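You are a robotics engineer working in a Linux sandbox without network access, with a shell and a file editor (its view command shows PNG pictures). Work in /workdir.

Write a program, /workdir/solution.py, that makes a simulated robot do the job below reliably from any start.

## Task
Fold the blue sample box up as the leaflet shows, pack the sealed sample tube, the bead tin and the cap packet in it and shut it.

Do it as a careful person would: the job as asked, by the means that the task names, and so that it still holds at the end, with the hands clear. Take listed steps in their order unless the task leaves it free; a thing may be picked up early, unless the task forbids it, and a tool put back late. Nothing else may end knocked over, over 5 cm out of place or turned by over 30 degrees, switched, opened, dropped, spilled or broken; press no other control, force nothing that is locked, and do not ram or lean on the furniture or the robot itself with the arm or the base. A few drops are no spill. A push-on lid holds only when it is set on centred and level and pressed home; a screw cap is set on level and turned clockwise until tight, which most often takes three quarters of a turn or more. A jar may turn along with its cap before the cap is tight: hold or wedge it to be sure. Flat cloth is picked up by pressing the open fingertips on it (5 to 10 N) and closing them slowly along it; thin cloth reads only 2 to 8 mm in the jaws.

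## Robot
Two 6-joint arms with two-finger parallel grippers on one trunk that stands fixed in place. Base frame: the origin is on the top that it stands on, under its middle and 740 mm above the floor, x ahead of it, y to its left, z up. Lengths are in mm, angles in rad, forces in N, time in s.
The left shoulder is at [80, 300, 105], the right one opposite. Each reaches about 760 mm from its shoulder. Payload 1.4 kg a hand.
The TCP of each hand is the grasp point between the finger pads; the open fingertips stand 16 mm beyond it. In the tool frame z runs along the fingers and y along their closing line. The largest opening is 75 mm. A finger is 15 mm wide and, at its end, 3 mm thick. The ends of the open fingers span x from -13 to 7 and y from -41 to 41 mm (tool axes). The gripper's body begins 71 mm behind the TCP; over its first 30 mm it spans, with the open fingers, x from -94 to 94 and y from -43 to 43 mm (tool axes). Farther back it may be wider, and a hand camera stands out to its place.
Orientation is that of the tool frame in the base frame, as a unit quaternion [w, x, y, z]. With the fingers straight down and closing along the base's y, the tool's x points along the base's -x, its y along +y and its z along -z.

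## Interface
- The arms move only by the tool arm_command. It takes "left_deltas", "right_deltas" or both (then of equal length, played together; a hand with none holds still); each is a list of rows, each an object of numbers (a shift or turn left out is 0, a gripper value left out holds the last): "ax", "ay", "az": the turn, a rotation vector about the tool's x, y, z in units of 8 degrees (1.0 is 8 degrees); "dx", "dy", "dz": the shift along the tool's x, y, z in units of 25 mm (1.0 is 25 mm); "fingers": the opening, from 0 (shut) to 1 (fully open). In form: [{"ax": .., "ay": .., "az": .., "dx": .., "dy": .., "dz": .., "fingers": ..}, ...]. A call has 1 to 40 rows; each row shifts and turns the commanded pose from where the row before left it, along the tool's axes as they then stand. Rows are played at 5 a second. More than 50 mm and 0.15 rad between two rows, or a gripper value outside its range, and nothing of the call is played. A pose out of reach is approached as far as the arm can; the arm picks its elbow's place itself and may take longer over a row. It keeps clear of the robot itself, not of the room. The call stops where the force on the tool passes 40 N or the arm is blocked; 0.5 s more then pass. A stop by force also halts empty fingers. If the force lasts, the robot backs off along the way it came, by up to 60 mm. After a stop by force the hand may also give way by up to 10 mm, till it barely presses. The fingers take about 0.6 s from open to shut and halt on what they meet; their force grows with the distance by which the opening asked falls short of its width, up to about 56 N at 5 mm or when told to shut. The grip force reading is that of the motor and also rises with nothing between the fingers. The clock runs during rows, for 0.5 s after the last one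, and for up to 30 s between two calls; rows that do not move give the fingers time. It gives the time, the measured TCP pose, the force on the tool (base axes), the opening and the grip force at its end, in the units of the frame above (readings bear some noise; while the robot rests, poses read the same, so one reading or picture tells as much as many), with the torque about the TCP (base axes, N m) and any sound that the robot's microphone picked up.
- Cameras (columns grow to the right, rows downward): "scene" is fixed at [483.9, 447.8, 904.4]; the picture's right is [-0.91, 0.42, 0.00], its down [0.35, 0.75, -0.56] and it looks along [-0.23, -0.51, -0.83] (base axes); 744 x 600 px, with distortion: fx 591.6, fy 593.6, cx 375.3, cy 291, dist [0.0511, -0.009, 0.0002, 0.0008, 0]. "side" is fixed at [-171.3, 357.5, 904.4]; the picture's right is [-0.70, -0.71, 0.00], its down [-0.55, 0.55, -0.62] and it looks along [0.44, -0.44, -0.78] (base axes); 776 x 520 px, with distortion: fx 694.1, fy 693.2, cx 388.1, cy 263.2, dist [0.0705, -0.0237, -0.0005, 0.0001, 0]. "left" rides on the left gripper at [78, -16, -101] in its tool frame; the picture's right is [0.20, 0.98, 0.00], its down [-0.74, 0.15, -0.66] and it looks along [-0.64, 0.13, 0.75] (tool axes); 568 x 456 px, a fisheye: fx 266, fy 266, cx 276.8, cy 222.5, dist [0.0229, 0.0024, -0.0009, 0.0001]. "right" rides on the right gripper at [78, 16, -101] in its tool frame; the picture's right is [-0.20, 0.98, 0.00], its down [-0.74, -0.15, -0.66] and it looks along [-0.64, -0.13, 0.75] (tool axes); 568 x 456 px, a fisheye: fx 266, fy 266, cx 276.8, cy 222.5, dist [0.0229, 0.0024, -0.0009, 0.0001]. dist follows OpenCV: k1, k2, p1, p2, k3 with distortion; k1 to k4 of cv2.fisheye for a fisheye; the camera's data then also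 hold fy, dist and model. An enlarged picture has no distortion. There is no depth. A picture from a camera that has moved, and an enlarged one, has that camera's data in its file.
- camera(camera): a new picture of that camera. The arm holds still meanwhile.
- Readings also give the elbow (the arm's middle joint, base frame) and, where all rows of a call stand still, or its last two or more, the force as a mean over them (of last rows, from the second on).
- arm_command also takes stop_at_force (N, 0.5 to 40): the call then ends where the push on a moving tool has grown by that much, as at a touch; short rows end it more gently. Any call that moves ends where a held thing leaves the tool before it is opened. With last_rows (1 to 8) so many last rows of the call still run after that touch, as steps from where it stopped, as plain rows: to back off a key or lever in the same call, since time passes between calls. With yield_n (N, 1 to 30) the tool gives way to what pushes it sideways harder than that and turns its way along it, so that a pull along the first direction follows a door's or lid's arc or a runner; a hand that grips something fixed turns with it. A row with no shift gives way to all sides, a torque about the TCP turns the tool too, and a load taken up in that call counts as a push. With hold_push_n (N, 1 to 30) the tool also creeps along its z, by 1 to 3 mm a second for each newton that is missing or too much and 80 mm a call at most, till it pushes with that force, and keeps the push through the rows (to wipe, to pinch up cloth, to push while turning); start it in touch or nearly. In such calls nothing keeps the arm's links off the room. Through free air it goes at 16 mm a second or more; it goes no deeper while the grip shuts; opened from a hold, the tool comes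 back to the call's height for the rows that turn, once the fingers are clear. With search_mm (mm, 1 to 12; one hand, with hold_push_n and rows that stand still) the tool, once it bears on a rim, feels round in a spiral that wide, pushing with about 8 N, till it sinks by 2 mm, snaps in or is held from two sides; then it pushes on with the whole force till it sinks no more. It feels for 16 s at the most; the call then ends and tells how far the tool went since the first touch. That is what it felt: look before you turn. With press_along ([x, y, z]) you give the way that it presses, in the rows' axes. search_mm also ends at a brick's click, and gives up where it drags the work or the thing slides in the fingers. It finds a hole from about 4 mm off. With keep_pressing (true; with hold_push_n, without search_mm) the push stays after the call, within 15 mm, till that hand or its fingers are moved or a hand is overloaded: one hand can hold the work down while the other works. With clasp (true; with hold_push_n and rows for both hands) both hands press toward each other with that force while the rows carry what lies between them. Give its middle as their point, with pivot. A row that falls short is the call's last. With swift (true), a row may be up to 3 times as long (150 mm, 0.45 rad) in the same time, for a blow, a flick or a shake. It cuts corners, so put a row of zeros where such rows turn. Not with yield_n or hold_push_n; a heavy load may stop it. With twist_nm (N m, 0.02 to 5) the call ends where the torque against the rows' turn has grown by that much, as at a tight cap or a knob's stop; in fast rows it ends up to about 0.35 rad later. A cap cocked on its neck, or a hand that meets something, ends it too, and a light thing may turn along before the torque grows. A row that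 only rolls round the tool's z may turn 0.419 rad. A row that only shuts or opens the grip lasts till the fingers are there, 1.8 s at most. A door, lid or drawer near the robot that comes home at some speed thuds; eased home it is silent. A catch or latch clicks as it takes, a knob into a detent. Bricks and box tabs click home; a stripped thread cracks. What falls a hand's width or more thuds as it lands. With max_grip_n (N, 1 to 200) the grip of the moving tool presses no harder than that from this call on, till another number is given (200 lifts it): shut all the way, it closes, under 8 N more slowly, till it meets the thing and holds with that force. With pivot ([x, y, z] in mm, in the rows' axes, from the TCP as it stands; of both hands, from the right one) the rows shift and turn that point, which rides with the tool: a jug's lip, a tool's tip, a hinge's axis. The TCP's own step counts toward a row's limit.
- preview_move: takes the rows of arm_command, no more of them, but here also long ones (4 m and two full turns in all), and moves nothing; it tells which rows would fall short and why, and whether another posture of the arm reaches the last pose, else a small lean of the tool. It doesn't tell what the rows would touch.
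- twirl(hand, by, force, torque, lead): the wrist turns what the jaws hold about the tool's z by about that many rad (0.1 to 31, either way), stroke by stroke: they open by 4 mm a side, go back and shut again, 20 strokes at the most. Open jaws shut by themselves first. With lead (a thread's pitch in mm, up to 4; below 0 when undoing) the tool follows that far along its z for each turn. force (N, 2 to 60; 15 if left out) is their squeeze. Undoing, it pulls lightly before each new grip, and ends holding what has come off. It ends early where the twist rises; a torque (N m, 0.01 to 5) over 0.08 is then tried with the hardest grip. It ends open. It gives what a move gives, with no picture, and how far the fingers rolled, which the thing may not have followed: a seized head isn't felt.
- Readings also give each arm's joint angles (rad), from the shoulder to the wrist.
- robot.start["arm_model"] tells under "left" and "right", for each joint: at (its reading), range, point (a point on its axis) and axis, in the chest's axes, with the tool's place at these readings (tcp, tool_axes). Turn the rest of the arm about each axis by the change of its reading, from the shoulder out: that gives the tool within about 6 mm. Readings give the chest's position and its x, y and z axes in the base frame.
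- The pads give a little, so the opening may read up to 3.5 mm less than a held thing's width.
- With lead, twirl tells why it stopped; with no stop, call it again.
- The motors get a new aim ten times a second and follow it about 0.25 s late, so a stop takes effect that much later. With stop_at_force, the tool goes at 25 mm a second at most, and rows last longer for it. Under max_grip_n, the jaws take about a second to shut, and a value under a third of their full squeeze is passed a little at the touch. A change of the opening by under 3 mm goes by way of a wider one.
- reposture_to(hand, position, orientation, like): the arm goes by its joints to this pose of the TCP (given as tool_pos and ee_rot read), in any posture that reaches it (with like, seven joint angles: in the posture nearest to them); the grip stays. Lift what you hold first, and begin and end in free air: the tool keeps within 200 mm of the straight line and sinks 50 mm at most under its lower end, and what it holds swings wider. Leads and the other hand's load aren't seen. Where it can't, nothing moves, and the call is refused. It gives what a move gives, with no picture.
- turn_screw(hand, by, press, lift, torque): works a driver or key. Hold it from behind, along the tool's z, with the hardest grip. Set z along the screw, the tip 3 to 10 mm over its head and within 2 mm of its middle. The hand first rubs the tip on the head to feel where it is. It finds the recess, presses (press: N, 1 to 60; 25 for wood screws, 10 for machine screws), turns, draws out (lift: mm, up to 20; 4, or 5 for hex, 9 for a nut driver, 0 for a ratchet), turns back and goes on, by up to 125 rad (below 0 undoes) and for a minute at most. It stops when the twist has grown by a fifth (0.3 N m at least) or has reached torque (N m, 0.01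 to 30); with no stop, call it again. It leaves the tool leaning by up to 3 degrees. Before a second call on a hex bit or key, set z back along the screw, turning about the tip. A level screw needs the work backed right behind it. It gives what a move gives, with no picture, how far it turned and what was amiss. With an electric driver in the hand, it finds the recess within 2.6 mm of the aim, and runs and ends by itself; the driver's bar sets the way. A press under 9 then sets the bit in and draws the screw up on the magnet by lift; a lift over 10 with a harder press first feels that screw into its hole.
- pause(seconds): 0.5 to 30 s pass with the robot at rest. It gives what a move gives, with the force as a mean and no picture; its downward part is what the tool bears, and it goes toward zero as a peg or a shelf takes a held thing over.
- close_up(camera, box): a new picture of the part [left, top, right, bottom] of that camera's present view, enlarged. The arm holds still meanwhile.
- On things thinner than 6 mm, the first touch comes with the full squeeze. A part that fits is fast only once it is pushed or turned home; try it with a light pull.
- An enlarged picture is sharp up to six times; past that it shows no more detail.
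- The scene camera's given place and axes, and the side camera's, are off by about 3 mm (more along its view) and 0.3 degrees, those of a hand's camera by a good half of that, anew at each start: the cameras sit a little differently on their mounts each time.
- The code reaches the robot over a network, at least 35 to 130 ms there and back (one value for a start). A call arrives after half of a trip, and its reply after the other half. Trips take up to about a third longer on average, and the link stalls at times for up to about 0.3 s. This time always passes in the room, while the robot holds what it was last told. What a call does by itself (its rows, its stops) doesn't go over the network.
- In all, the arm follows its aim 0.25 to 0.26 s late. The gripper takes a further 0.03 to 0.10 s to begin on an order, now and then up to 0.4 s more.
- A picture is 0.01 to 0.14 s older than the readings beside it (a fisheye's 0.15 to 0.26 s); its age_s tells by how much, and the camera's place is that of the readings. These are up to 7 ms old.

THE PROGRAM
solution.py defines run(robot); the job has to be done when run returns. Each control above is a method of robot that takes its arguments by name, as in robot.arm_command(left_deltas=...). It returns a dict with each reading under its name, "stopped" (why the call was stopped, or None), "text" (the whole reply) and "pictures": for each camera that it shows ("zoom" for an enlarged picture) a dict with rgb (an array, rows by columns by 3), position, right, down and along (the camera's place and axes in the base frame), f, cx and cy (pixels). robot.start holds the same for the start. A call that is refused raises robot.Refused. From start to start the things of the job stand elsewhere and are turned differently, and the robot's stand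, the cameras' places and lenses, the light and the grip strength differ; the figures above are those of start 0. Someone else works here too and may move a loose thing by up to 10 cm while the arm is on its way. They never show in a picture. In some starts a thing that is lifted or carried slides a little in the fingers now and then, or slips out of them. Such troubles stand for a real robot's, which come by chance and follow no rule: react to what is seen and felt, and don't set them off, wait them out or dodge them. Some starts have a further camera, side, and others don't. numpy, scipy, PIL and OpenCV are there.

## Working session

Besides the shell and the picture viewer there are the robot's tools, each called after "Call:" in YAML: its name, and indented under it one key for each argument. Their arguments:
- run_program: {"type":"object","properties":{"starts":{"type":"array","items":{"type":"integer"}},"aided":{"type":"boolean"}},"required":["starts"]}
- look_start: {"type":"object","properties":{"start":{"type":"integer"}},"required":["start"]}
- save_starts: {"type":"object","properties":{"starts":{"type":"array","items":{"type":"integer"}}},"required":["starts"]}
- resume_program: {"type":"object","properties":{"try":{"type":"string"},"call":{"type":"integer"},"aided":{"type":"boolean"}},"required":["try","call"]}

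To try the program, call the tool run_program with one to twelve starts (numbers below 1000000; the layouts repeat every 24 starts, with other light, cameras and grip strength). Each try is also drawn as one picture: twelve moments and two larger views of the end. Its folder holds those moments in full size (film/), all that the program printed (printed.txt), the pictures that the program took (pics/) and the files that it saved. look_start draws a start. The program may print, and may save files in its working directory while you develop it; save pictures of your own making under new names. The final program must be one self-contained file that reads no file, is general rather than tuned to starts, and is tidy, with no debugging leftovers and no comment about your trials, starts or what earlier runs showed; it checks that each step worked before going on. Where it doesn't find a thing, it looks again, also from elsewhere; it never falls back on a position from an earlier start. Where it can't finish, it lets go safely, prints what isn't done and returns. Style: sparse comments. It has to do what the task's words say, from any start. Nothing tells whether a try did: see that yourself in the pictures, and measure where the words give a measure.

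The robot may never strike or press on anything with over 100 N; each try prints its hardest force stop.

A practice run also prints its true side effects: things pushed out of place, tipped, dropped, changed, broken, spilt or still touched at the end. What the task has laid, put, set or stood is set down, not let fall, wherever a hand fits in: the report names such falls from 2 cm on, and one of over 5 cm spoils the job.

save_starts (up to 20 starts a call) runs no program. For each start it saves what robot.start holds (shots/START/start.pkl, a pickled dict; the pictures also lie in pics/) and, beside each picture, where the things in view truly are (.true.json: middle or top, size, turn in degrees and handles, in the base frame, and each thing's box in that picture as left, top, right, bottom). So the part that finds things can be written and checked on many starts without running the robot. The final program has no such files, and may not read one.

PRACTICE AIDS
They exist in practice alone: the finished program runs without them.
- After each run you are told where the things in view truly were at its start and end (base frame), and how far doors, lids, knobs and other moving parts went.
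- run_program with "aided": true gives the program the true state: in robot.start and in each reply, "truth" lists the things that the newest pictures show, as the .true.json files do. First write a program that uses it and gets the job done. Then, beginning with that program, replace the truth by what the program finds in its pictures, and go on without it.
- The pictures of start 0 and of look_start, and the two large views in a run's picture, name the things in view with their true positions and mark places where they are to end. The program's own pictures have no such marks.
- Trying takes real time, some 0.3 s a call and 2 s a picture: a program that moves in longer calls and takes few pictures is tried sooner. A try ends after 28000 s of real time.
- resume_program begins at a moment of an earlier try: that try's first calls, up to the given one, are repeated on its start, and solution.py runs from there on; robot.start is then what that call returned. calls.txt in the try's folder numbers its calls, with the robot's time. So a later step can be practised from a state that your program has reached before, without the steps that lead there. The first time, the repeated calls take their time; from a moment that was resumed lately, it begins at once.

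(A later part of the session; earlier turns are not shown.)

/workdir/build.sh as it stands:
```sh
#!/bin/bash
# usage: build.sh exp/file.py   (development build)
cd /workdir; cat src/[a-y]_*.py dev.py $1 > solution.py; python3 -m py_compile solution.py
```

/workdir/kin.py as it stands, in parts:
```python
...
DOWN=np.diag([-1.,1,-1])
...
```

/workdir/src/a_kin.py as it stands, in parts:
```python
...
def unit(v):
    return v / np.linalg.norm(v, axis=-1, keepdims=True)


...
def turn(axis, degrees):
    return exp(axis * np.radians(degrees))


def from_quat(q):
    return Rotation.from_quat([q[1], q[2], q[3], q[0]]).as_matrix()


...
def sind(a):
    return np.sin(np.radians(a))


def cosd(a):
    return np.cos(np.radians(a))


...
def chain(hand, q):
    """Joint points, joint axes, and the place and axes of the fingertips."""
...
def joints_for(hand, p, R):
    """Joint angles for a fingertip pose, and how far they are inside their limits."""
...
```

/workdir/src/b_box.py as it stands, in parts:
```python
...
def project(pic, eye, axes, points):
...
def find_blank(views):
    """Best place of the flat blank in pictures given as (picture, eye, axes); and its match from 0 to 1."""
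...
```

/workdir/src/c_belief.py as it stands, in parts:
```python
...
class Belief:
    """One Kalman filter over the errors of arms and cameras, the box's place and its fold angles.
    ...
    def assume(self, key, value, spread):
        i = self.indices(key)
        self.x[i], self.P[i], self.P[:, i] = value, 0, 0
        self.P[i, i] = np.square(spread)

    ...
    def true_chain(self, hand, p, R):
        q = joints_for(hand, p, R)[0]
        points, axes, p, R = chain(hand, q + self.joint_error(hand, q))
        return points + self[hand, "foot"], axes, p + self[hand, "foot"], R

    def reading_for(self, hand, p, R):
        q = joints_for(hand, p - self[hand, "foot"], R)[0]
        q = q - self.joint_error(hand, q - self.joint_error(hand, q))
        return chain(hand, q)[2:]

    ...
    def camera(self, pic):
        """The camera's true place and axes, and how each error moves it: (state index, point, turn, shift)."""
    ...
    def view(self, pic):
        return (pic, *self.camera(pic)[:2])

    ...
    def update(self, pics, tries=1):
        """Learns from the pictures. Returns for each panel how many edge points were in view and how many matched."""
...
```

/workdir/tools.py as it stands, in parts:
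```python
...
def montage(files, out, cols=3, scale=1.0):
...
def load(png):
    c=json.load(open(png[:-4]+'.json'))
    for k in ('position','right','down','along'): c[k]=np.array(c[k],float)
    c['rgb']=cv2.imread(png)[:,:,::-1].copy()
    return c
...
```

```bash
cd /workdir; cat > src/d_rig.py <<'E'


# ---------------------------------------------------------------- moving and looking

FULL = 75.0


def tool(pointing, camera_side):
    z = unit(vec(*pointing))
    y = unit(np.cross(z, camera_side))
    return np.stack([np.cross(y, z), y, z], 1)


def between(a, b, t):
    return a[0] + (b[0] - a[0]) * t, a[1] @ exp(log(a[1].T @ b[1]) * t), a[2] + (b[2] - a[2]) * t


class Rig:
    """Moves the fingertips through true poses (place, axes, opening) and keeps the belief up to date."""

    def __init__(self, robot):
        self.robot, self.belief, self.reply = robot, Belief(), robot.start
        self.cameras = {n: robot.start["pictures"][n] for n in ("scene", "side") if n in robot.start["pictures"]}
        self.told = {h: self.read(h) for h in SIGN}
        self.moved = set()

    def read(self, hand):
        R = from_quat(self.reply[hand + "_ee_rot"])
        return vec(*self.reply[hand + "_tool_pos"]) + TIP * R[:, 2], R, self.reply[hand + "_opening"]

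    def actual(self, hand):
        p, R, opening = self.read(hand)
        return (*self.belief.true_chain(hand, p, R)[2:], opening)

    def aim(self, hand):
        p, R, opening = self.told[hand]
        return (*self.belief.true_chain(hand, p, R)[2:], opening)

    def force(self, hand):
        return vec(*self.reply.get(hand + "_mean force", self.reply[hand + "_force"]))

    def path(self, hand, goals, speed=220.0, start=None):
        """One pose for each row, from the present aim through the goals."""
        poses, last = [], start or self.aim(hand)
        for goal in goals:
            goal = (goal[0], goal[1], last[2] if len(goal) < 3 else goal[2])
            swing = np.linalg.norm(log(last[1].T @ goal[1]))
            count = max(1, int(np.ceil(max(np.linalg.norm(goal[0] - last[0]) * 5 / speed,
                                           swing / min(0.135, speed / 600)) - 1e-6)))
            poses += [between(last, goal, (k + 1) / count) for k in range(count)]
            last = goal
        return poses

    def play(self, paths, **options):
        """Plays lists of poses, one for each hand. True if all of it was played."""
        count = max(map(len, paths.values()))
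        for first in range(0, count, 40):
            rows = {}
            for hand, poses in paths.items():
                rows[hand + "_deltas"] = []
                for k in range(first, min(count, first + 40)):
                    p, R, opening = poses[min(k, len(poses) - 1)]
                    p, R = self.belief.reading_for(hand, p, R)
                    p0, R0, _ = self.told[hand]
                    shift = R0.T @ (p - TIP * R[:, 2] - p0 + TIP * R0[:, 2]) / 25
                    values = [*shift, *np.degrees(log(R0.T @ R)) / 8, np.clip(opening / FULL, 0, 1)]
                    rows[hand + "_deltas"].append(dict(zip(("dx", "dy", "dz", "ax", "ay", "az", "fingers"),
                                                           map(float, values))))
                    self.told[hand] = p, R, opening
            self.reply = self.robot.arm_command(**rows, **options)
            self.moved |= set(paths)
            if self.reply["stopped"] or "out of reach" in self.reply["text"]:
                for hand in paths:
                    self.told[hand] = (*self.read(hand)[:2], self.told[hand][2])
                return False
        return True

    def go(self, hand, *goals, speed=220.0, **options):
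        return self.play({hand: self.path(hand, goals, speed)}, **options)

    def picture(self, camera, box=None):
        if box is None:
            pic = self.robot.camera(camera=camera)["pictures"][camera]
        else:
            pic = self.robot.close_up(camera=camera, box=[int(v) for v in box])["pictures"]["zoom"]
        for hand in self.moved:
            self.belief.assume((hand, "play"), 0, PLAY)
        self.moved = set()
        return dict(pic, camera=camera, grippers={h: self.read(h) for h in SIGN})

    def close_up(self, camera, points):
        whole = dict(self.cameras[camera], camera=camera)
        uv = project(*self.belief.view(whole), np.asarray(points))
        height, width = whole["rgb"].shape[:2]
        low, high = np.maximum(uv.min(0) - 8, 0), np.minimum(uv.max(0) + 8, [width, height])
        return self.picture(camera, [*low, *high] if (high - low).min() > 20 else None)

    def box_corners(self, names=NAMES):
        frames = self.belief.frames()
        return np.vstack([SLABS[n].corners @ frames[n][0].T + frames[n][1] for n in names])
E
cat > dev.py <<'E'


# ---------------------------------------------------------------- development aids
import pickle, time
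np.set_printoptions(precision=1, suppress=True, linewidth=200)
OUT = open("out.txt", "a", buffering=1)
def say(*a): print(*a, file=OUT)
SHORT = {"left side":"side-","right side":"side+","left front ear":"fore-","right front ear":"fore+","left back ear":"hind-","right back ear":"hind+","left lid wing":"wing-","right lid wing":"wing+","front wall":"front","wall top":"rim","inner wall":"inner","back wall":"back","lid":"lid","lid flap":"flap"}
def truth(rig, r=None):
    T = (r or rig.reply).get("truth") or []
    s = ""
    for t in T:
        if t["name"] == "blue sample box": s = "box %s %s tilt %s " % (t["centre"], t["yaw"], t["tilt"]) + s
        n = SHORT.get(t["name"][16:])
        if n and abs(t["now"]) >= 0.5: s += "%s=%g " % (n, t["now"])
    return s
def inbox(rig, p):
    F = rig.belief.frames()["floor"]; return (p - F[1]) @ F[0]
def show(rig, tag, *hands):
    s = "%6.1f %s" % (rig.reply["clock"], tag)
    B = rig.belief.frames()["floor"][0]
    for h in hands:
        s += " | %s at %s aim %s F %s o %.1f" % (h[0], inbox(rig, rig.actual(h)[0]), inbox(rig, rig.aim(h)[0]), rig.force(h) @ B, rig.reply[h + "_opening"])
    extra = [l for l in rig.reply["text"].split("\n") if not l.startswith(("left_", "right_", "chest", "clock", "left joints", "right joints"))]
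    say(s, truth(rig), rig.reply["stopped"] or "", extra or "")
def snap(rig, cams=("scene",), names=NAMES):
    pts = rig.box_corners(names); pts = np.vstack([pts, pts + 60 * Z])
    return [rig.close_up(c, pts) for c in cams if c in rig.cameras]
def save(rig, name):
    pickle.dump((rig.belief, rig.told), open(name + ".pkl", "wb"))
def boxpose(rig, p, pointing, camside, opening):
    R, t = rig.belief.frames()["floor"]
    return R @ vec(*p) + t, R @ tool(pointing, vec(*camside)), opening
def calibrate(rig, hand, n=4):
    b = rig.belief; c = b.frames()["floor"][1]
    foot = vec(60, 300 * SIGN[hand], 0)
    c = vec(max(c[0], 250), c[1], 0)
    d = unit(c - foot); lat = np.cross(Z, d); near = np.linalg.norm(c - foot) < 330
    for k, (back, fw, sd, roll, z) in enumerate([(0, 0, 0, 0, 100), (30, 20, 25, 45, 80), (30, 10, -25, -45, 80), (0, 5, 0, 0, 60)][:n]):
        if not near: back += 50; fw += 15
        R = turn(lat, -fw) @ turn(d, sd) @ turn(Z, roll) @ tool(-Z, -d)
        ok = rig.go(hand, (c - back * d + z * Z, R, FULL)); rig.go(hand, rig.aim(hand))
        a = inbox(rig, rig.actual(hand)[0])
        counts = b.update([rig.picture(hand)], 5)
        say("cal", hand, ok, sum(counts.values()), inbox(rig, rig.actual(hand)[0]) - a)
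def begin(robot):
    rig = Rig(robot); b = rig.belief
    pics = [dict(p, camera=n, grippers={h: rig.read(h) for h in SIGN}) for n, p in rig.cameras.items()]
    place, score = find_blank([b.view(pics[0])]); b.assume("place", place, [12, 12, 3])
    for p in pics: b.update([p], 4)
    return rig
def park(rig, hand):
    p = rig.aim(hand)
    rig.go(hand, (vec(p[0][0], p[0][1], max(p[0][2], 100)), p[1]), (vec(330, 330 * SIGN[hand], 120), DOWN))
E
cat > exp/e1.py <<'E'
def run(robot):
    rig = begin(robot); b = rig.belief
    calibrate(rig, "left"); park(rig, "left"); calibrate(rig, "right")
    show(rig, "cal", "right"); say(b["place"])
    P = lambda p, z=-Z, x=(0, 1, 0), o=0: boxpose(rig, p, z, x, o)
    rig.go("right", P((0, 0, 40), o=FULL), P((0, 0, 10), o=FULL))
    for z in (6, 4, 2, 0, -2, -4, -7, -10):
        rig.go("right", P((0, 0, z), o=FULL), P((0, 0, z), o=FULL), P((0, 0, z), o=FULL)); show(rig, "press", "right")
    p, R, o = rig.aim("right"); goal = vec(270, -150, 90)
    rig.go("right", (vec(goal[0], goal[1], p[2]), turn(Z, goal[2] - b["place"][2]) @ R), speed=80); show(rig, "drag", "right")
    p, R, o = rig.aim("right")
    rig.go("right", (p + 90 * Z, R)); rig.go("right", rig.aim("right"))
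    b.assume("place", goal, [15, 15, 5]); say(sum(b.update([rig.picture("right")], 4).values()), b["place"]); show(rig, "after", "right")
    park(rig, "right")
    pics = snap(rig, ("scene", "side")); say(sum(b.update(pics).values()), b["place"])
    save(rig, "state")
E
./build.sh exp/e1.py
```

```text
(no output)
```

Call:
run_program:
  starts: [21]
  aided: true

```text
start 21: the program crashed; ended at 47 s after 41 calls; force stops 0; side effects: none; picture: runs/008_start21/film.png
truly, at the start (base frame, mm): blue sample box middle [225.0, -154.0, 2.0], turned 123.0 degrees; sealed sample tube middle [193.0, 187.0, 21.0], turned 81.0 degrees; blue sample box inside top [224.0, -155.0, 3.0], turned 123.0 degrees; bead tin middle [281.0, 131.0, 18.0], turned 81.0 degrees; cap packet middle [294.0, 214.0, 18.0], turned 85.0 degrees; blue sample box left front ear middle [359.0, -191.0, 2.0], turned to -0.0 degrees (shut 90.0, open 0.0); blue sample box left side middle [281.0, -241.0, 2.0], turned to 0.0 degrees (shut 90.0, open 0.0); blue sample box left back ear middle [205.0, -290.0, 2.0], turned to 0.0 degrees (shut 90.0, open 0.0); sample board middle [243.0, 179.0, 7.0], turned 81.0 degrees; blue sample box front wall middle [301.0, -105.0, 2.0], turned to -0.0 degrees (shut 90.0, open 0.0); blue sample box wall top middle [322.0, -92.0, 2.0], turned to -0.0 degrees (shut 90.0, open 0.0); blue sample box inner wall middle [343.0, -78.0, 2.0], turned to 0.0 degrees (shut 90.0, open 0.0); blue sample box back wall middle [149.0, -204.0, 2.0], turned to -0.0 degrees (shut 90.0, open 0.0); blue sample box left lid wing middle [125.0, -330.0, 2.0], turned to 0.0 degrees (shut 90.0, open 0.0); blue sample box right front ear middle [247.0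, -18.0, 2.0], turned to -0.0 degrees (shut 90.0, open 0.0); blue sample box lid middle [77.0, -250.0, 2.0], turned to 0.0 degrees (shut 90.0, open 0.0)
truly, at the end (base frame, mm): blue sample box middle [226.0, -155.0, 2.0], turned 123.0 degrees; sealed sample tube middle [193.0, 187.0, 21.0], turned 81.0 degrees; blue sample box inside top [225.0, -156.0, 3.0], turned 123.0 degrees; bead tin middle [281.0, 131.0, 18.0], turned 81.0 degrees; cap packet middle [294.0, 214.0, 18.0], turned 85.0 degrees; blue sample box left side middle [282.0, -242.0, 2.0], turned to 0.1 degrees (shut 90.0, open 0.0); blue sample box left back ear middle [206.0, -291.0, 2.0], turned to 0.1 degrees (shut 90.0, open 0.0); blue sample box left front ear middle [360.0, -192.0, 2.0], turned to 0.0 degrees (shut 90.0, open 0.0); sample board middle [243.0, 179.0, 7.0], turned 81.0 degrees; blue sample box left lid wing middle [126.0, -330.0, 2.0], turned to -0.0 degrees (shut 90.0, open 0.0); blue sample box back wall middle [150.0, -204.0, 2.0], turned to -0.0 degrees (shut 90.0, open 0.0); blue sample box front wall middle [303.0, -106.0, 2.0], turned to 0.0 degrees (shut 90.0, open 0.0); blue sample box wall top middle [324.0, -93.0, 2.0], turned to -0.0 degrees (shut 90.0, open 0.0); blue sample box inner wall middle [344.0, -80.0, 2.0], turned to -0.0 degrees (shut 90.0, open 0.0); blue sample box lid middle [78.0, -250.0, 2.0], turned to 0.0 degrees (shut 90.0, open 0.0); green wiping cloth middle [242.0, -618.0, 19.0], its own corners [[267.0, -687.0, 1.0], [330.0, -607.0, 19.0], [292.0, -580.0, 19.0], [179.0, -700.0, 1.0]], 28% lying open
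truly, parts that move: blue sample box left front ear turns from 90 (shut) to 0 (open) degrees: -0 at the start, -0 to -0 on the way, 0 at the end; blue sample box left side turns from 90 (shut) to 0 (open) degrees: 0 at the start, 0 to 0.1 on the way, 0.1 at the end; blue sample box left back ear turns from 90 (shut) to 0 (open) degrees: 0 at the start, 0 to 0.1 on the way, 0.1 at the end; blue sample box front wall turns from 90 (shut) to 0 (open) degrees: -0 at the start, -0 to -0 on the way, 0 at the end; blue sample box wall top turns from 90 (shut) to 0 (open) degrees: -0 at the start, -0 to -0 on the way, -0 at the end; blue sample box inner wall turns from 90 (shut) to 0 (open) degrees: 0 at the start, 0 to 0 on the way, -0 at the end; blue sample box back wall turns from 90 (shut) to 0 (open) degrees: -0 at the start, -0 to 0.1 on the way, -0 at the end; blue sample box left lid wing turns from 90 (shut) to 0 (open) degrees: 0 at the start, 0 to 0 on the way, -0 at the end
Traceback (most recent call last):
  File "solution.py", line 684, in run
    save(rig, "state")
    ~~~~^^^^^^^^^^^^^^
  File "solution.py", line 644, in save
    pickle.dump((rig.belief, rig.told), open(name + ".pkl", "wb"))
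    ~~~~~~~~~~~^^^^^^^^^^^^^^^^^^^^^^^^^^^^^^^^^^^^^^^^^^^^^^^^^^^
_pickle.PicklingError: Can't pickle <class '<run_path>.Belief'>: import of module '<run_path>' failed
```

```bash
cd /workdir; d=$(ls -d runs/* | tail -1); cat $d/out.txt; tail -2 $d/calls.txt
```

```text
cal left True [349 331] [-2.6 -2.8  3.4]
cal left True [313 270] [ 0.1 -1.6 -1.3]
cal left True [406 355] [-0.5  0.   1.2]
cal left True [304 293] [-0.2 -1.8  0.4]
cal right True [234 229] [ 8.6 -6.8  2.2]
cal right True [325 299] [ 0.7 -0.8  1.3]
cal right True [302 286] [-0.1  1.4 -1.1]
cal right True [201 201] [ 1.  -0.4  0.9]
  30.4 cal | r at [-11.  -20.9  61. ] aim [-10.7 -20.2  60.9] F [ 0.5  0.7 -0.3] o 75.0 box [225.0, -154.0, 2.0] 123.0 tilt 0   
[ 226.9 -151.6  122.9]
  32.7 press | r at [-2.1  0.   4.9] aim [ 0. -0.  6.] F [-0.3  0.1  0.5] o 75.0 box [225.0, -154.0, 2.0] 123.0 tilt 0   
  33.9 press | r at [-1.8  0.4  3.5] aim [ 0. -0.  4.] F [-0.6 -0.4  1.7] o 75.0 box [225.0, -154.0, 2.0] 123.0 tilt 0   
  35.1 press | r at [-2.   0.4  3.3] aim [ 0. -0.  2.] F [-1.   0.4  6.7] o 74.8 box [225.0, -154.0, 2.0] 123.0 tilt 0   
  36.3 press | r at [-1.8  1.   2.9] aim [ 0. -0. -0.] F [-3.1 -2.7 14.6] o 74.7 box [225.0, -154.0, 2.0] 123.0 tilt 0   
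  37.5 press | r at [-1.5  1.1  2.7] aim [ 0. -0. -2.] F [-3.7 -1.6 17.6] o 74.7 box [225.0, -154.0, 2.0] 123.0 tilt 0   
  38.7 press | r at [-1.6  1.5  2.1] aim [ 0. -0. -4.] F [-3.2 -2.5 23.7] o 74.5 box [225.0, -154.0, 2.0] 123.0 tilt 0   
  39.9 press | r at [-1.3  3.8 -0.1] aim [ 0. -0. -7.] F [-3.8 -2.6 26.9] o 74.5 box [225.0, -154.0, 2.0] 123.0 tilt 0   
  41.0 press | r at [-1.2  4.3 -1. ] aim [  0.  -0. -10.] F [-4.5 -4.  30.4] o 74.5 box [225.0, -154.0, 2.0] 123.0 tilt 0   
  42.6 drag | r at [-10.  -21.1   1.4] aim [-22.  -37.1 -10. ] F [ 4.9 -3.4 25.8] o 74.5 box [225.0, -154.0, 2.0] 123.0 tilt 0   
[230   0] [ 270. -150.   90.]
  44.6 after | r at [ 0.3 -0.6 79.3] aim [-0.2 -0.3 79.7] F [ 0.1 -0.  -0.3] o 75.0 box [226.0, -155.0, 2.0] 123.0 tilt 0   
[817   0] [ 270. -150.   90.]
40 46.9 s close_up
41 47.0 s close_up
```

```bash
cd /workdir; python3 - <<'E'
s=open('dev.py').read()
s=s.replace('''    pickle.dump((rig.belief, rig.told), open(name + ".pkl", "wb"))''','''    pickle.dump((rig.belief.x, rig.belief.P, rig.told, {n: dict(c, rgb=c["rgb"].shape) for n, c in rig.cameras.items()}, getattr(rig, "extra", None)), open(name + ".pkl", "wb"))
    say("saved", name, "call", rig.robot.n)
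class Counted:
    def __init__(self, robot): self.r, self.n, self.start = robot, 0, robot.start
    def __getattr__(self, k):
        f = getattr(self.r, k)
        if k == "Refused": return f
        def g(**a):
            self.n += 1
            return f(**a)
        return g
def restore(robot, path):
    x, P, told, cams, extra = pickle.load(open("/workdir/runs/" + path + ".pkl", "rb"))
    robot = Counted(robot); robot.start = dict(robot.arm_command(left_deltas=[{}]), pictures={n: dict(c, rgb=np.zeros(c["rgb"], np.uint8)) for n, c in cams.items()})
    rig = Rig(robot); rig.belief.x, rig.belief.P, rig.told, rig.extra = x, P, told, extra
    return rig''').replace("rig = Rig(robot); b = rig.belief\n    pics","rig = Rig(Counted(robot)); b = rig.belief\n    pics")
open('dev.py','w').write(s)
E
cat > exp/e2.py <<'E'
import os
def joints(rig, h):
    qc = joints_for(h, *rig.told[h][:2])[0]; qm = joints_for(h, *rig.read(h)[:2])[0]
    pts, ax, p, R = chain(h, qm); F = rig.force(h); T = vec(*rig.reply[h + "_ft_torque"]); tcp = p - TIP * R[:, 2]
    tau = np.array([(np.cross(tcp - a, F) / 1000 + T) @ w for a, w in zip(pts, ax)])
    say("        dq mrad", (qm - qc) * 1000, "tau", np.round(tau, 2).tolist())
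def run(robot):
    say(os.getcwd(), os.path.exists("/workdir/dev.py"))
    rig = begin(robot); b = rig.belief
    calibrate(rig, "left"); park(rig, "left"); calibrate(rig, "right")
    save(rig, "state")
    P = lambda p, z=-Z, x=(0, 1, 0), o=0: boxpose(rig, p, z, x, o)
    rig.go("right", P((0, 0, 40)), P((0, 0, 10)))
    for p in [(0, 0, 5), (0, 0, -1), (4, 0, -1), (8, 0, -1), (14, 0, -1), (22, 0, -1), (40, 0, -1), (40, 0, 8), (40, 0, -1), (40, -5, -1), (40, -10, -1), (40, -20, -1), (40, -35, -1), (40, -50, -1), (40, -50, 20)]:
        rig.go("right", P(p), P(p), P(p)); show(rig, "press", "right"); joints(rig, "right")
E
./build.sh exp/e2.py
```

```text
(no output)
```

Call:
run_program:
  starts: [21]
  aided: true

```text
start 21: the program ran to its end; ended at 49 s after 41 calls; force stops 0; side effects: none; picture: runs/009_start21/film.png
truly, at the start (base frame, mm): blue sample box middle [225.0, -154.0, 2.0], turned 123.0 degrees; sealed sample tube middle [193.0, 187.0, 21.0], turned 81.0 degrees; blue sample box inside top [224.0, -155.0, 3.0], turned 123.0 degrees; bead tin middle [281.0, 131.0, 18.0], turned 81.0 degrees; cap packet middle [294.0, 214.0, 18.0], turned 85.0 degrees; blue sample box left front ear middle [359.0, -191.0, 2.0], turned to -0.0 degrees (shut 90.0, open 0.0); blue sample box left side middle [281.0, -241.0, 2.0], turned to 0.0 degrees (shut 90.0, open 0.0); blue sample box left back ear middle [205.0, -290.0, 2.0], turned to 0.0 degrees (shut 90.0, open 0.0); sample board middle [243.0, 179.0, 7.0], turned 81.0 degrees; blue sample box front wall middle [301.0, -105.0, 2.0], turned to -0.0 degrees (shut 90.0, open 0.0); blue sample box wall top middle [322.0, -92.0, 2.0], turned to -0.0 degrees (shut 90.0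, open 0.0); blue sample box inner wall middle [343.0, -78.0, 2.0], turned to 0.0 degrees (shut 90.0, open 0.0); blue sample box back wall middle [149.0, -204.0, 2.0], turned to -0.0 degrees (shut 90.0, open 0.0); blue sample box left lid wing middle [125.0, -330.0, 2.0], turned to 0.0 degrees (shut 90.0, open 0.0); blue sample box right front ear middle [247.0, -18.0, 2.0], turned to -0.0 degrees (shut 90.0, open 0.0); blue sample box lid middle [77.0, -250.0, 2.0], turned to 0.0 degrees (shut 90.0, open 0.0)
truly, at the end (base frame, mm): blue sample box middle [230.0, -125.0, 2.0], turned 124.0 degrees; sealed sample tube middle [193.0, 187.0, 21.0], turned 81.0 degrees; blue sample box inside top [229.0, -125.0, 3.0], turned 124.0 degrees; bead tin middle [281.0, 131.0, 18.0], turned 81.0 degrees; cap packet middle [294.0, 214.0, 18.0], turned 85.0 degrees; blue sample box front wall middle [306.0, -74.0, 2.0], turned to 0.1 degrees (shut 90.0, open 0.0); blue sample box wall top middle [326.0, -60.0, 2.0], turned to -0.0 degrees (shut 90.0, open 0.0); blue sample box right side middle [173.0, -39.0, 2.0], turned to 0.1 degrees (shut 90.0, open 0.0); blue sample box right front ear middle [250.0, 13.0, 2.0], turned to 0.0 degrees (shut 90.0, open 0.0); blue sample box inner wall middle [347.0, -47.0, 2.0], turned to -0.0 degrees (shut 90.0, open 0.0); blue sample box back wall middle [155.0, -175.0, 2.0], turned to -0.0 degrees (shut 90.0, open 0.0); blue sample box left side middle [287.0, -210.0, 2.0], turned to 0.1 degrees (shut 90.0, open 0.0); blue sample box left front ear middle [364.0, -159.0, 2.0], turned to 0.1 degrees (shut 90.0, open 0.0); blue sample box right back ear middle [98.0, -89.0, 2.0], turned to 0.1 degrees (shut 90.0, open 0.0); blue sample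 box left back ear middle [212.0, -260.0, 2.0], turned to 0.1 degrees (shut 90.0, open 0.0); blue sample box lid middle [83.0, -222.0, 2.0], turned to 0.0 degrees (shut 90.0, open 0.0)
truly, parts that move: blue sample box left front ear turns from 90 (shut) to 0 (open) degrees: -0 at the start, -0 to 0.1 on the way, 0.1 at the end; blue sample box left side turns from 90 (shut) to 0 (open) degrees: 0 at the start, 0 to 0.1 on the way, 0.1 at the end; blue sample box left back ear turns from 90 (shut) to 0 (open) degrees: 0 at the start, 0 to 0.1 on the way, 0.1 at the end; blue sample box front wall turns from 90 (shut) to 0 (open) degrees: -0 at the start, -0 to 0.1 on the way, 0.1 at the end; blue sample box wall top turns from 90 (shut) to 0 (open) degrees: -0 at the start, -0 to -0 on the way, -0 at the end; blue sample box inner wall turns from 90 (shut) to 0 (open) degrees: 0 at the start, 0 to 0 on the way, -0 at the end; blue sample box back wall turns from 90 (shut) to 0 (open) degrees: -0 at the start, -0 to -0 on the way, -0 at the end; blue sample box left lid wing turns from 90 (shut) to 0 (open) degrees: 0 at the start, 0 to 0 on the way, 0 at the end
```

```bash
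cd /workdir; d=$(ls -d runs/* | tail -1); grep -v ^cal $d/out.txt
```

```text
/workdir/runs/009_start21 True
saved state call 25
  32.5 press | r at [-1.4 -0.   4.2] aim [ 0. -0.  5.] F [-0.2  0.3  0.3] o 0.0 box [225.0, -154.0, 2.0] 123.0 tilt 0   
        dq mrad [-3.2  3.1  0.7 -1.7  2.1 -6.3] tau [-0.02, -0.04, 0.04, 0.07, 0.07, -0.04]
  33.7 press | r at [-1.3  0.3  3. ] aim [ 0. -0. -1.] F [-0.5 -2.6 16.9] o 0.0 box [225.0, -154.0, 2.0] 123.0 tilt 0   
        dq mrad [ -2.4  -6.3 -10.   18.5   2.1  -7.9] tau [-0.18, -3.55, -3.81, 0.3, 0.02, -0.0]
  34.9 press | r at [-0.6  0.3  2.8] aim [ 4. -0. -1.] F [-1.8 -1.9 15.7] o 0.0 box [225.0, -154.0, 2.0] 123.0 tilt 0   
        dq mrad [ -4.   -9.8  -6.3  15.9  17.4 -11. ] tau [-0.45, -3.24, -3.31, 0.45, 0.29, -0.06]
  36.1 press | r at [-0.2  0.4  2.9] aim [ 8. -0. -1.] F [-3.3 -2.5 15.7] o 0.0 box [225.0, -154.0, 2.0] 123.0 tilt 0   
        dq mrad [ -5.6 -11.3  -4.6  16.6  33.9 -16. ] tau [-0.78, -3.24, -3.4, 0.38, 0.58, -0.15]
  37.3 press | r at [0.3 0.6 2.7] aim [14. -0. -1.] F [-4.6 -1.8 14.5] o 0.0 box [225.0, -154.0, 2.0] 123.0 tilt 0   
        dq mrad [ -4.5 -10.3  -3.7  19.3  61.9 -26.7] tau [-1.03, -2.93, -2.86, 0.55, 0.88, -0.22]
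  38.5 press | r at [4.  1.5 3.1] aim [22. -0. -1.] F [-5.5 -1.8 13.6] o 0.0 box [223.0, -152.0, 2.0] 123.0 tilt 0   
        dq mrad [ -7.9 -10.5  -3.5  26.3  77.8 -36.4] tau [-1.24, -2.74, -2.62, 0.56, 1.09, -0.26]
  39.6 press | r at [20.8  4.2  3. ] aim [40. -0. -1.] F [-5.1 -0.5 11. ] o 0.0 box [212.0, -141.0, 2.0] 124.0 tilt 0   
        dq mrad [ -8.1  -5.6  -5.4  43.2  80.7 -27.5] tau [-1.11, -2.17, -1.67, 0.76, 0.97, -0.25]
  40.8 press | r at [37.7  1.4  7.5] aim [40. -0.  8.] F [-0.4 -0.1 -0.4] o 0.0 box [211.0, -139.0, 2.0] 124.0 tilt 0   
        dq mrad [-3.2  4.2 -0.8  7.   4.8 -6.2] tau [-0.1, 0.09, 0.07, -0.01, 0.1, -0.02]
  42.0 press | r at [38.4  0.2  3.4] aim [40. -0. -1.] F [-0.9 -1.2 11.5] o 0.0 box [211.0, -139.0, 2.0] 124.0 tilt 0   
        dq mrad [ -2.   -8.2 -10.   19.8   5.2  -3. ] tau [-0.28, -2.42, -2.31, 0.41, 0.08, -0.02]
  43.2 press | r at [37.6 -0.5  3.4] aim [40. -5. -1.] F [-0.5  0.5 12.4] o 0.0 box [211.0, -139.0, 2.0] 124.0 tilt 0   
        dq mrad [-1.3 -8.  -6.8 32.7  5.2 -0.4] tau [-0.08, -2.54, -1.95, 0.81, -0.06, -0.02]
  44.4 press | r at [37.4 -0.9  3.1] aim [ 40. -10.  -1.] F [-0.4  1.1 12.2] o 0.0 box [211.0, -139.0, 2.0] 124.0 tilt 0   
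        dq mrad [-2.6 -4.4 -5.1 47.  -0.9 -0.2] tau [0.0, -2.51, -1.72, 0.92, -0.12, -0.04]
  45.6 press | r at [37.6 -1.6  3.7] aim [ 40. -20.  -1.] F [-0.1  3.4  7.5] o 0.0 box [211.0, -139.0, 2.0] 124.0 tilt 0   
        dq mrad [ 0.8 -4.6  1.4 74.  -7.7  3.9] tau [0.18, -1.31, -0.07, 1.26, -0.17, -0.01]
  46.8 press | r at [ 38.  -15.1   3.6] aim [ 40. -35.  -1.] F [-0.5  3.2  5.9] o 0.0 box [219.0, -133.0, 2.0] 124.0 tilt 0   
        dq mrad [  0.4  -4.2   3.   77.2 -11.    3.2] tau [0.07, -1.0, 0.2, 1.2, -0.15, -0.02]
  47.9 press | r at [ 39.2 -32.8   3.6] aim [ 40. -50.  -1.] F [-0.4  2.8  4.5] o 0.0 box [230.0, -125.0, 2.0] 124.0 tilt 0   
        dq mrad [  0.7  -7.8   4.4  64.8 -12.9   4.1] tau [0.06, -0.79, 0.27, 1.01, -0.12, 0.01]
  49.1 press | r at [ 41.3 -49.3  19.2] aim [ 40. -50.  20.] F [ 0.3 -0.1 -0.3] o 0.0 box [230.0, -125.0, 2.0] 124.0 tilt 0   
        dq mrad [ 0.5  5.4 -2.5  3.2 -5.8  5.5] tau [0.08, 0.02, -0.04, -0.1, -0.05, 0.0]
```

```bash
cd /workdir; cat > exp/e3.py <<'E'
def run(robot):
    rig = restore(robot, "009_start21/state"); b = rig.belief
    P = lambda p, z=-Z, x=(0, 1, 0), o=0: boxpose(rig, p, z, x, o)
    t = 40; zr = (sind(t), 0, -cosd(t))
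    rig.go("right", P((-140, 0, 70), zr), P((-140, 0, 10), zr)); show(rig, "r", "right")
    zl = (-sind(25), 0.1, -cosd(25))
    rig.go("left", P((80, -20, 90), zl, (1, 0.3, 0)), P((45, -20, 15), zl, (1, 0.3, 0))); show(rig, "l", "left")
    rig.go("left", P((45, -20, 3), zl, (1, 0.3, 0)), P((45, -20, -1), zl, (1, 0.3, 0)), speed=40); show(rig, "l", "left")
    snap(rig, ("scene",), ["side-", "floor"])
    save(rig, "state")
    for x, z in [(-135, 2), (-135, 0.5), (-130, 0.5), (-124, 0.5), (-118, 0.5), (-114, 0.5)]:
        rig.go("right", P((x, 0, z), zr), speed=40); show(rig, "in", "right", "left")
    snap(rig, ("scene",), ["side-"])
    def arc(a, r): return P((-81.5 - r * cosd(a), 0, 1.6 + r * sind(a)), zr)
    for a in (5, 10, 20, 30, 45, 60, 75, 90):
        rig.go("right", arc(a, 32), speed=40); show(rig, "arc %d" % a, "right")
        if a in (10, 45): snap(rig, ("scene",), ["side-"])
    for top in (90, 110, 130, 150):
        rig.go("right", *[arc(a, 32) for a in range(50, top + 1, 10)], speed=60); show(rig, "top %d" % top, "right")
        rig.go("right", *[arc(a, 32) for a in range(top, 20, -10)], speed=60); show(rig, "back", "right")
        rig.reply = rig.robot.pause(seconds=3); show(rig, "later", "right")
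    snap(rig, ("scene", "side"))
E
./build.sh exp/e3.py
```

```text
(no output)
```

Call:
resume_program:
  try: "009_start21"
  call: 25
  aided: true

```text
start 21: the program ran to its end; ended at 85 s after 36 calls; force stops 0; side effects: sample box is still touched; picture: runs/010_start21/film.png
truly, at the start (base frame, mm): blue sample box middle [225.0, -154.0, 2.0], turned 123.0 degrees; sealed sample tube middle [193.0, 187.0, 21.0], turned 81.0 degrees; blue sample box inside top [224.0, -155.0, 3.0], turned 123.0 degrees; bead tin middle [281.0, 131.0, 18.0], turned 81.0 degrees; cap packet middle [294.0, 214.0, 18.0], turned 85.0 degrees; blue sample box left front ear middle [359.0, -191.0, 2.0], turned to -0.0 degrees (shut 90.0, open 0.0); blue sample box left side middle [281.0, -241.0, 2.0], turned to 0.0 degrees (shut 90.0, open 0.0); blue sample box left back ear middle [205.0, -290.0, 2.0], turned to 0.0 degrees (shut 90.0, open 0.0); sample board middle [243.0, 179.0, 7.0], turned 81.0 degrees; blue sample box front wall middle [301.0, -105.0, 2.0], turned to -0.0 degrees (shut 90.0, open 0.0); blue sample box wall top middle [322.0, -92.0, 2.0], turned to -0.0 degrees (shut 90.0, open 0.0); blue sample box inner wall middle [343.0, -78.0, 2.0], turned to 0.0 degrees (shut 90.0, open 0.0); blue sample box back wall middle [149.0, -204.0, 2.0], turned to -0.0 degrees (shut 90.0, open 0.0); blue sample box left lid wing middle [125.0, -330.0, 2.0], turned to 0.0 degrees (shut 90.0, open 0.0); blue sample box right front ear middle [247.0, -18.0, 2.0], turned to -0.0 degrees (shut 90.0, open 0.0); blue sample box lid middle [77.0, -250.0, 2.0], turned to 0.0 degrees (shut 90.0, open 0.0)
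truly, at the end (base frame, mm): blue sample box middle [225.0, -155.0, 2.0], turned 123.0 degrees; sealed sample tube middle [193.0, 187.0, 21.0], turned 81.0 degrees; blue sample box inside top [224.0, -156.0, 3.0], turned 123.0 degrees; bead tin middle [281.0, 131.0, 18.0], turned 81.0 degrees; cap packet middle [294.0, 214.0, 18.0], turned 85.0 degrees; blue sample box left side middle [281.0, -242.0, 2.0], turned to 0.0 degrees (shut 90.0, open 0.0); blue sample box right side middle [169.0, -69.0, 2.0], turned to 0.0 degrees (shut 90.0, open 0.0); blue sample box right front ear middle [247.0, -18.0, 2.0], turned to 0.0 degrees (shut 90.0, open 0.0); blue sample box front wall middle [301.0, -106.0, 2.0], turned to 0.0 degrees (shut 90.0, open 0.0); blue sample box left front ear middle [359.0, -192.0, 2.0], turned to -0.0 degrees (shut 90.0, open 0.0); blue sample box left back ear middle [205.0, -291.0, 2.0], turned to 0.0 degrees (shut 90.0, open 0.0); blue sample box wall top middle [322.0, -93.0, 2.0], turned to -0.0 degrees (shut 90.0, open 0.0); blue sample box right back ear middle [94.0, -117.0, 2.0], turned to 0.0 degrees (shut 90.0, open 0.0); blue sample box back wall middle [149.0, -204.0, 2.0], turned to 0.0 degrees (shut 90.0, open 0.0); blue sample box inner wall middle [343.0, -79.0, 2.0], turned to -0.0 degrees (shut 90.0, open 0.0); blue sample box left lid wing middle [125.0, -330.0, 2.0], turned to -0.0 degrees (shut 90.0, open 0.0)
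truly, parts that move: blue sample box left front ear turns from 90 (shut) to 0 (open) degrees: -0 at the start, -0 to -0 on the way, -0 at the end; blue sample box left side turns from 90 (shut) to 0 (open) degrees: 0 at the start, 0 to 0 on the way, 0 at the end; blue sample box left back ear turns from 90 (shut) to 0 (open) degrees: 0 at the start, 0 to 0 on the way, 0 at the end; blue sample box front wall turns from 90 (shut) to 0 (open) degrees: -0 at the start, -0 to -0 on the way, 0 at the end; blue sample box wall top turns from 90 (shut) to 0 (open) degrees: -0 at the start, -0 to -0 on the way, -0 at the end; blue sample box inner wall turns from 90 (shut) to 0 (open) degrees: 0 at the start, 0 to 0 on the way, -0 at the end; blue sample box back wall turns from 90 (shut) to 0 (open) degrees: -0 at the start, -0 to -0 on the way, 0 at the end; blue sample box left lid wing turns from 90 (shut) to 0 (open) degrees: 0 at the start, 0 to 0 on the way, -0 at the end
```

```bash
cd /workdir; d=$(ls -d runs/* | tail -1); grep -v ^cal $d/out.txt; ls $d/pics
```

```text
  32.9 r | r at [-125.9   -0.5   68.2] aim [-125.9   -0.5   68.2] F [-0.1  0.9 -0.6] o 0.0 box [225.0, -154.0, 2.0] 123.0 tilt 0   ['right hand out of reach, approached as far as the arm can: row 6 (row 6: joint 4 at its end (1 is at the shoulder); short by 17.0 mm and 0.087 rad)']
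  35.9 l | l at [ 46.9 -19.3  16.3] aim [ 45. -20.  15.] F [ 1.6 -0.5  0.5] o 0.0 box [225.0, -154.0, 2.0] 123.0 tilt 0   
  37.1 l | l at [ 47.2 -18.8   4.3] aim [ 45. -20.  -1.] F [ 2.8 -1.4 11.7] o 0.0 box [225.0, -154.0, 2.0] 123.0 tilt 0   
saved state call 5
  39.5 in | r at [-133.    -0.8    2.1] aim [-135.   -0.    2.] F [ 0.2 -0.1  0.4] o 0.0 | l at [ 47.1 -18.6   4.4] aim [ 45. -20.  -1.] F [ 3.4 -1.  10.8] o 0.0 box [225.0, -154.0, 2.0] 123.0 tilt 0   
  40.3 in | r at [-133.1   -1.1    0.2] aim [-135.    -0.     0.5] F [ 0.  -0.4  0.3] o 0.0 | l at [ 47.2 -18.5   4.4] aim [ 45. -20.  -1.] F [ 2.3 -1.2 11.2] o 0.0 box [225.0, -154.0, 2.0] 123.0 tilt 0   
  41.1 in | r at [-130.2   -0.7    0.2] aim [-130.    -0.     0.5] F [-4.  -0.9  3.6] o 0.0 | l at [ 47.2 -18.5   4.4] aim [ 45. -20.  -1.] F [ 2.9 -1.8  9. ] o 0.0 box [225.0, -155.0, 2.0] 123.0 tilt 0   
  41.9 in | r at [-125.    -1.5    0.1] aim [-124.    -0.     0.5] F [-4.5 -2.3  2.6] o 0.0 | l at [ 47.1 -18.5   4.4] aim [ 45. -20.  -1.] F [ 1.8 -0.1 10.6] o 0.0 box [225.0, -155.0, 2.0] 123.0 tilt 0   
  42.7 in | r at [-123.1   -1.4    0. ] aim [-118.    -0.     0.5] F [-9.7 -1.9  9.3] o 0.0 | l at [ 47.1 -18.5   4.4] aim [ 45. -20.  -1.] F [ 1.8 -0.8 10.1] o 0.0 box [225.0, -155.0, 2.0] 123.0 tilt 0   
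  43.5 in | r at [-122.4   -0.9   -0.2] aim [-114.    -0.     0.5] F [-14.1  -1.1  13. ] o 0.0 | l at [ 47.1 -18.5   4.4] aim [ 45. -20.  -1.] F [ 2.6 -1.2 10.7] o 0.0 box [225.0, -155.0, 2.0] 123.0 tilt 0   
  44.3 arc 5 | r at [-122.6   -1.2    0.3] aim [-113.4   -0.     4.4] F [-10.8  -1.8   8.2] o 0.0 box [225.0, -155.0, 2.0] 123.0 tilt 0   
  45.1 arc 10 | r at [-122.8   -1.3    0.4] aim [-113.    -0.     7.2] F [-7.2  1.2  3.6] o 0.0 box [225.0, -155.0, 2.0] 123.0 tilt 0   
  46.0 arc 20 | r at [-113.1   -1.8    9.2] aim [-111.6   -0.    12.5] F [-0.  -0.9  1.1] o 0.0 box [225.0, -155.0, 2.0] 123.0 tilt 0   
  46.8 arc 30 | r at [-107.3   -1.7   15.4] aim [-109.2   -0.    17.6] F [ 0.1  0.7 -0.2] o 0.0 box [225.0, -155.0, 2.0] 123.0 tilt 0   
  47.8 arc 45 | r at [-102.9   -1.4   22.5] aim [-104.1   -0.    24.2] F [-0.4 -0.1  0.1] o 0.0 box [225.0, -155.0, 2.0] 123.0 tilt 0   
  48.8 arc 60 | r at [-97.9  -1.4  27.5] aim [-97.5  -0.   29.3] F [-0.6 -0.6 -0.2] o 0.0 box [225.0, -155.0, 2.0] 123.0 tilt 0   
  49.8 arc 75 | r at [-88.3  -1.3  31.9] aim [-89.8  -0.   32.5] F [-0.6 -0.1 -0.4] o 0.0 box [225.0, -155.0, 2.0] 123.0 tilt 0   
  50.8 arc 90 | r at [-80.5  -0.6  33.6] aim [-81.5  -0.   33.6] F [-0.8 -0.8  0. ] o 0.0 box [225.0, -155.0, 2.0] 123.0 tilt 0   
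  52.6 top 90 | r at [-80.5  -0.7  32.6] aim [-81.5  -0.   33.6] F [-0.2 -1.1  0.2] o 0.0 box [225.0, -155.0, 2.0] 123.0 tilt 0   
  54.6 back | r at [-106.5   -1.7   18.3] aim [-109.2   -0.    17.6] F [ 1.  -0.2  0.5] o 0.0 box [225.0, -155.0, 2.0] 123.0 tilt 0   
  58.1 later | r at [-106.5   -1.7   18.3] aim [-109.2   -0.    17.6] F [0.4 0.2 0.2] o 0.0 box [225.0, -155.0, 2.0] 123.0 tilt 0   
  60.1 top 110 | r at [-69.3  -1.5  31.7] aim [-70.6  -0.   31.7] F [-1.8  0.2 -0.5] o 0.0 box [225.0, -155.0, 2.0] 123.0 tilt 0   
  62.7 back | r at [-106.5   -1.    17.6] aim [-109.2   -0.    17.6] F [0.6 0.6 0.5] o 0.0 box [225.0, -155.0, 2.0] 123.0 tilt 0   
  66.3 later | r at [-106.4   -1.2   17.5] aim [-109.2   -0.    17.6] F [ 0.6  0.4 -0. ] o 0.0 box [225.0, -155.0, 2.0] 123.0 tilt 0   
  68.7 top 130 | r at [-59.6  -0.6  25.8] aim [-60.9  -0.   26.1] F [ 0.7  1.2 -0.1] o 0.0 box [225.0, -155.0, 2.0] 123.0 tilt 0   
  71.5 back | r at [-106.6   -1.7   17.7] aim [-109.2   -0.    17.6] F [ 1.   0.6 -1.5] o 0.0 box [225.0, -155.0, 2.0] 123.0 tilt 0   
  75.0 later | r at [-106.6   -1.8   17.8] aim [-109.2   -0.    17.6] F [0.7 0.5 0.1] o 0.0 box [225.0, -155.0, 2.0] 123.0 tilt 0   
  77.8 top 150 | r at [-52.6  -1.3  18.2] aim [-53.8  -0.   17.6] F [-0.3 -0.5 -0.7] o 0.0 box [225.0, -155.0, 2.0] 123.0 tilt 0   
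  81.0 back | r at [-105.8   -1.9   18.7] aim [-109.2   -0.    17.6] F [0.6 1.1 0.7] o 0.0 box [225.0, -155.0, 2.0] 123.0 tilt 0   
  84.6 later | r at [-105.9   -1.9   18.7] aim [-109.2   -0.    17.6] F [0.6 0.4 0.1] o 0.0 box [225.0, -155.0, 2.0] 123.0 tilt 0   
031_right.json
031_right.png
037_zoom.json
037_zoom.png
045_zoom.json
045_zoom.png
048_zoom.json
048_zoom.png
053_zoom.json
053_zoom.png
075_zoom.json
075_zoom.png
076_zoom.json
076_zoom.png
```

```bash
cd /workdir; d=$(ls -d runs/* | tail -1); python3 -c "
from tools import *
montage(sorted(glob.glob('$d/pics/*zoom.png'))[0:3],'tmp/a.png',3,0.8)"
```

```text
(no output)
```

View /workdir/tmp/a.png

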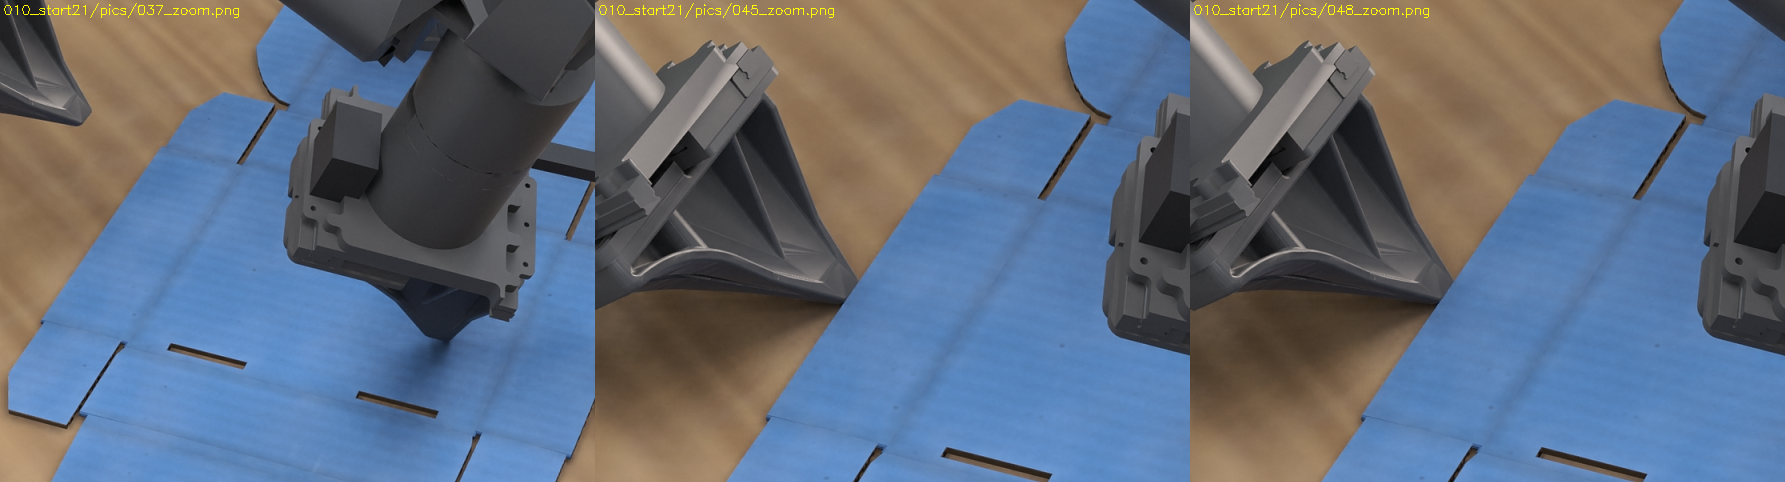

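```bash
cd /workdir; cat >> dev.py <<'E'
def one_finger(pose, side):
    p, R, o = pose
    return p - R[:, 1] * side * o / 2, R, o
E
cat > exp/e4.py <<'E'
def run(robot):
    rig = restore(robot, "010_start21/state"); b = rig.belief
    P = lambda p, z=-Z, x=(0, 1, 0), o=0: boxpose(rig, p, z, x, o)
    for t, d in ((10, 12), (25, 8), (40, 5)):
        zr = (sind(t), 0, -cosd(t))
        F = lambda x, z: one_finger(P((x, 0, z), zr, o=50), -1)
        def fin(tag):
            p, R, o = rig.actual("right"); show(rig, tag + " finger %s" % inbox(rig, p - R[:, 1] * o / 2), "right")
        say("tilt", t, inbox(rig, F(0, 0)[0]))
        rig.go("right", F(-135, 25), F(-135, 8)); fin("over")
        for x, z in [(-132, 0.3), (-124, 0.3), (-124 + d, 0.3)]:
            rig.go("right", F(x, z), speed=40); fin("in")
        def arc(a, r): return F(-81.5 - r * cosd(a), 1.6 + r * sind(a))
        for a in (3, 7, 12, 20, 30):
            rig.go("right", arc(a, 42.3 - d), speed=40); fin("arc %d" % a)
        if "side-" in truth(rig): break
    else: return
    snap(rig, ("scene",), ["side-"])
    save(rig, "state")
    for top in (60, 90, 110, 130, 150):
        rig.go("right", *[arc(a, 32) for a in range(30, top + 1, 10)], speed=60); fin("top %d" % top)
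        rig.go("right", *[arc(a, 32) for a in range(top, 10, -10)], speed=60); fin("back")
        rig.reply = rig.robot.pause(seconds=3); show(rig, "later")
    snap(rig, ("scene", "side"))
E
./build.sh exp/e4.py; sed -n 28,36p runs/010_start21/calls.txt
```

```text
28 35.9 s arm_command
29 37.1 s arm_command
30 37.1 s close_up
31 39.5 s arm_command
32 40.3 s arm_command
33 41.1 s arm_command
34 41.9 s arm_command
35 42.7 s arm_command
36 43.5 s arm_command
```

```bash
cd /workdir; cat > o.sh <<'E'
#!/bin/bash
# prints the newest try's log
cd /workdir; d=$(ls -d runs/* | tail -1); echo $d; grep -v ^cal $d/out.txt | tail -${1:-60} | cut -c1-${2:-260}; grep -A12 Traceback $d/printed.txt; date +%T
E
chmod +x o.sh; python3 - <<'E'
s=open('dev.py').read()
s=s.replace('say("saved", name, "call", rig.robot.n)','say("saved", name, "call", rig.robot.n); open(name + ".call", "w").write(str(rig.robot.n))')
s=s.replace('robot = Counted(robot); robot.start','robot = Counted(robot); robot.n = int(open("/workdir/runs/" + path + ".call").read()); robot.start')
open('dev.py','w').write(s)
E
echo 30 > runs/010_start21/state.call; ./build.sh exp/e4.py
```

```text
(no output)
```

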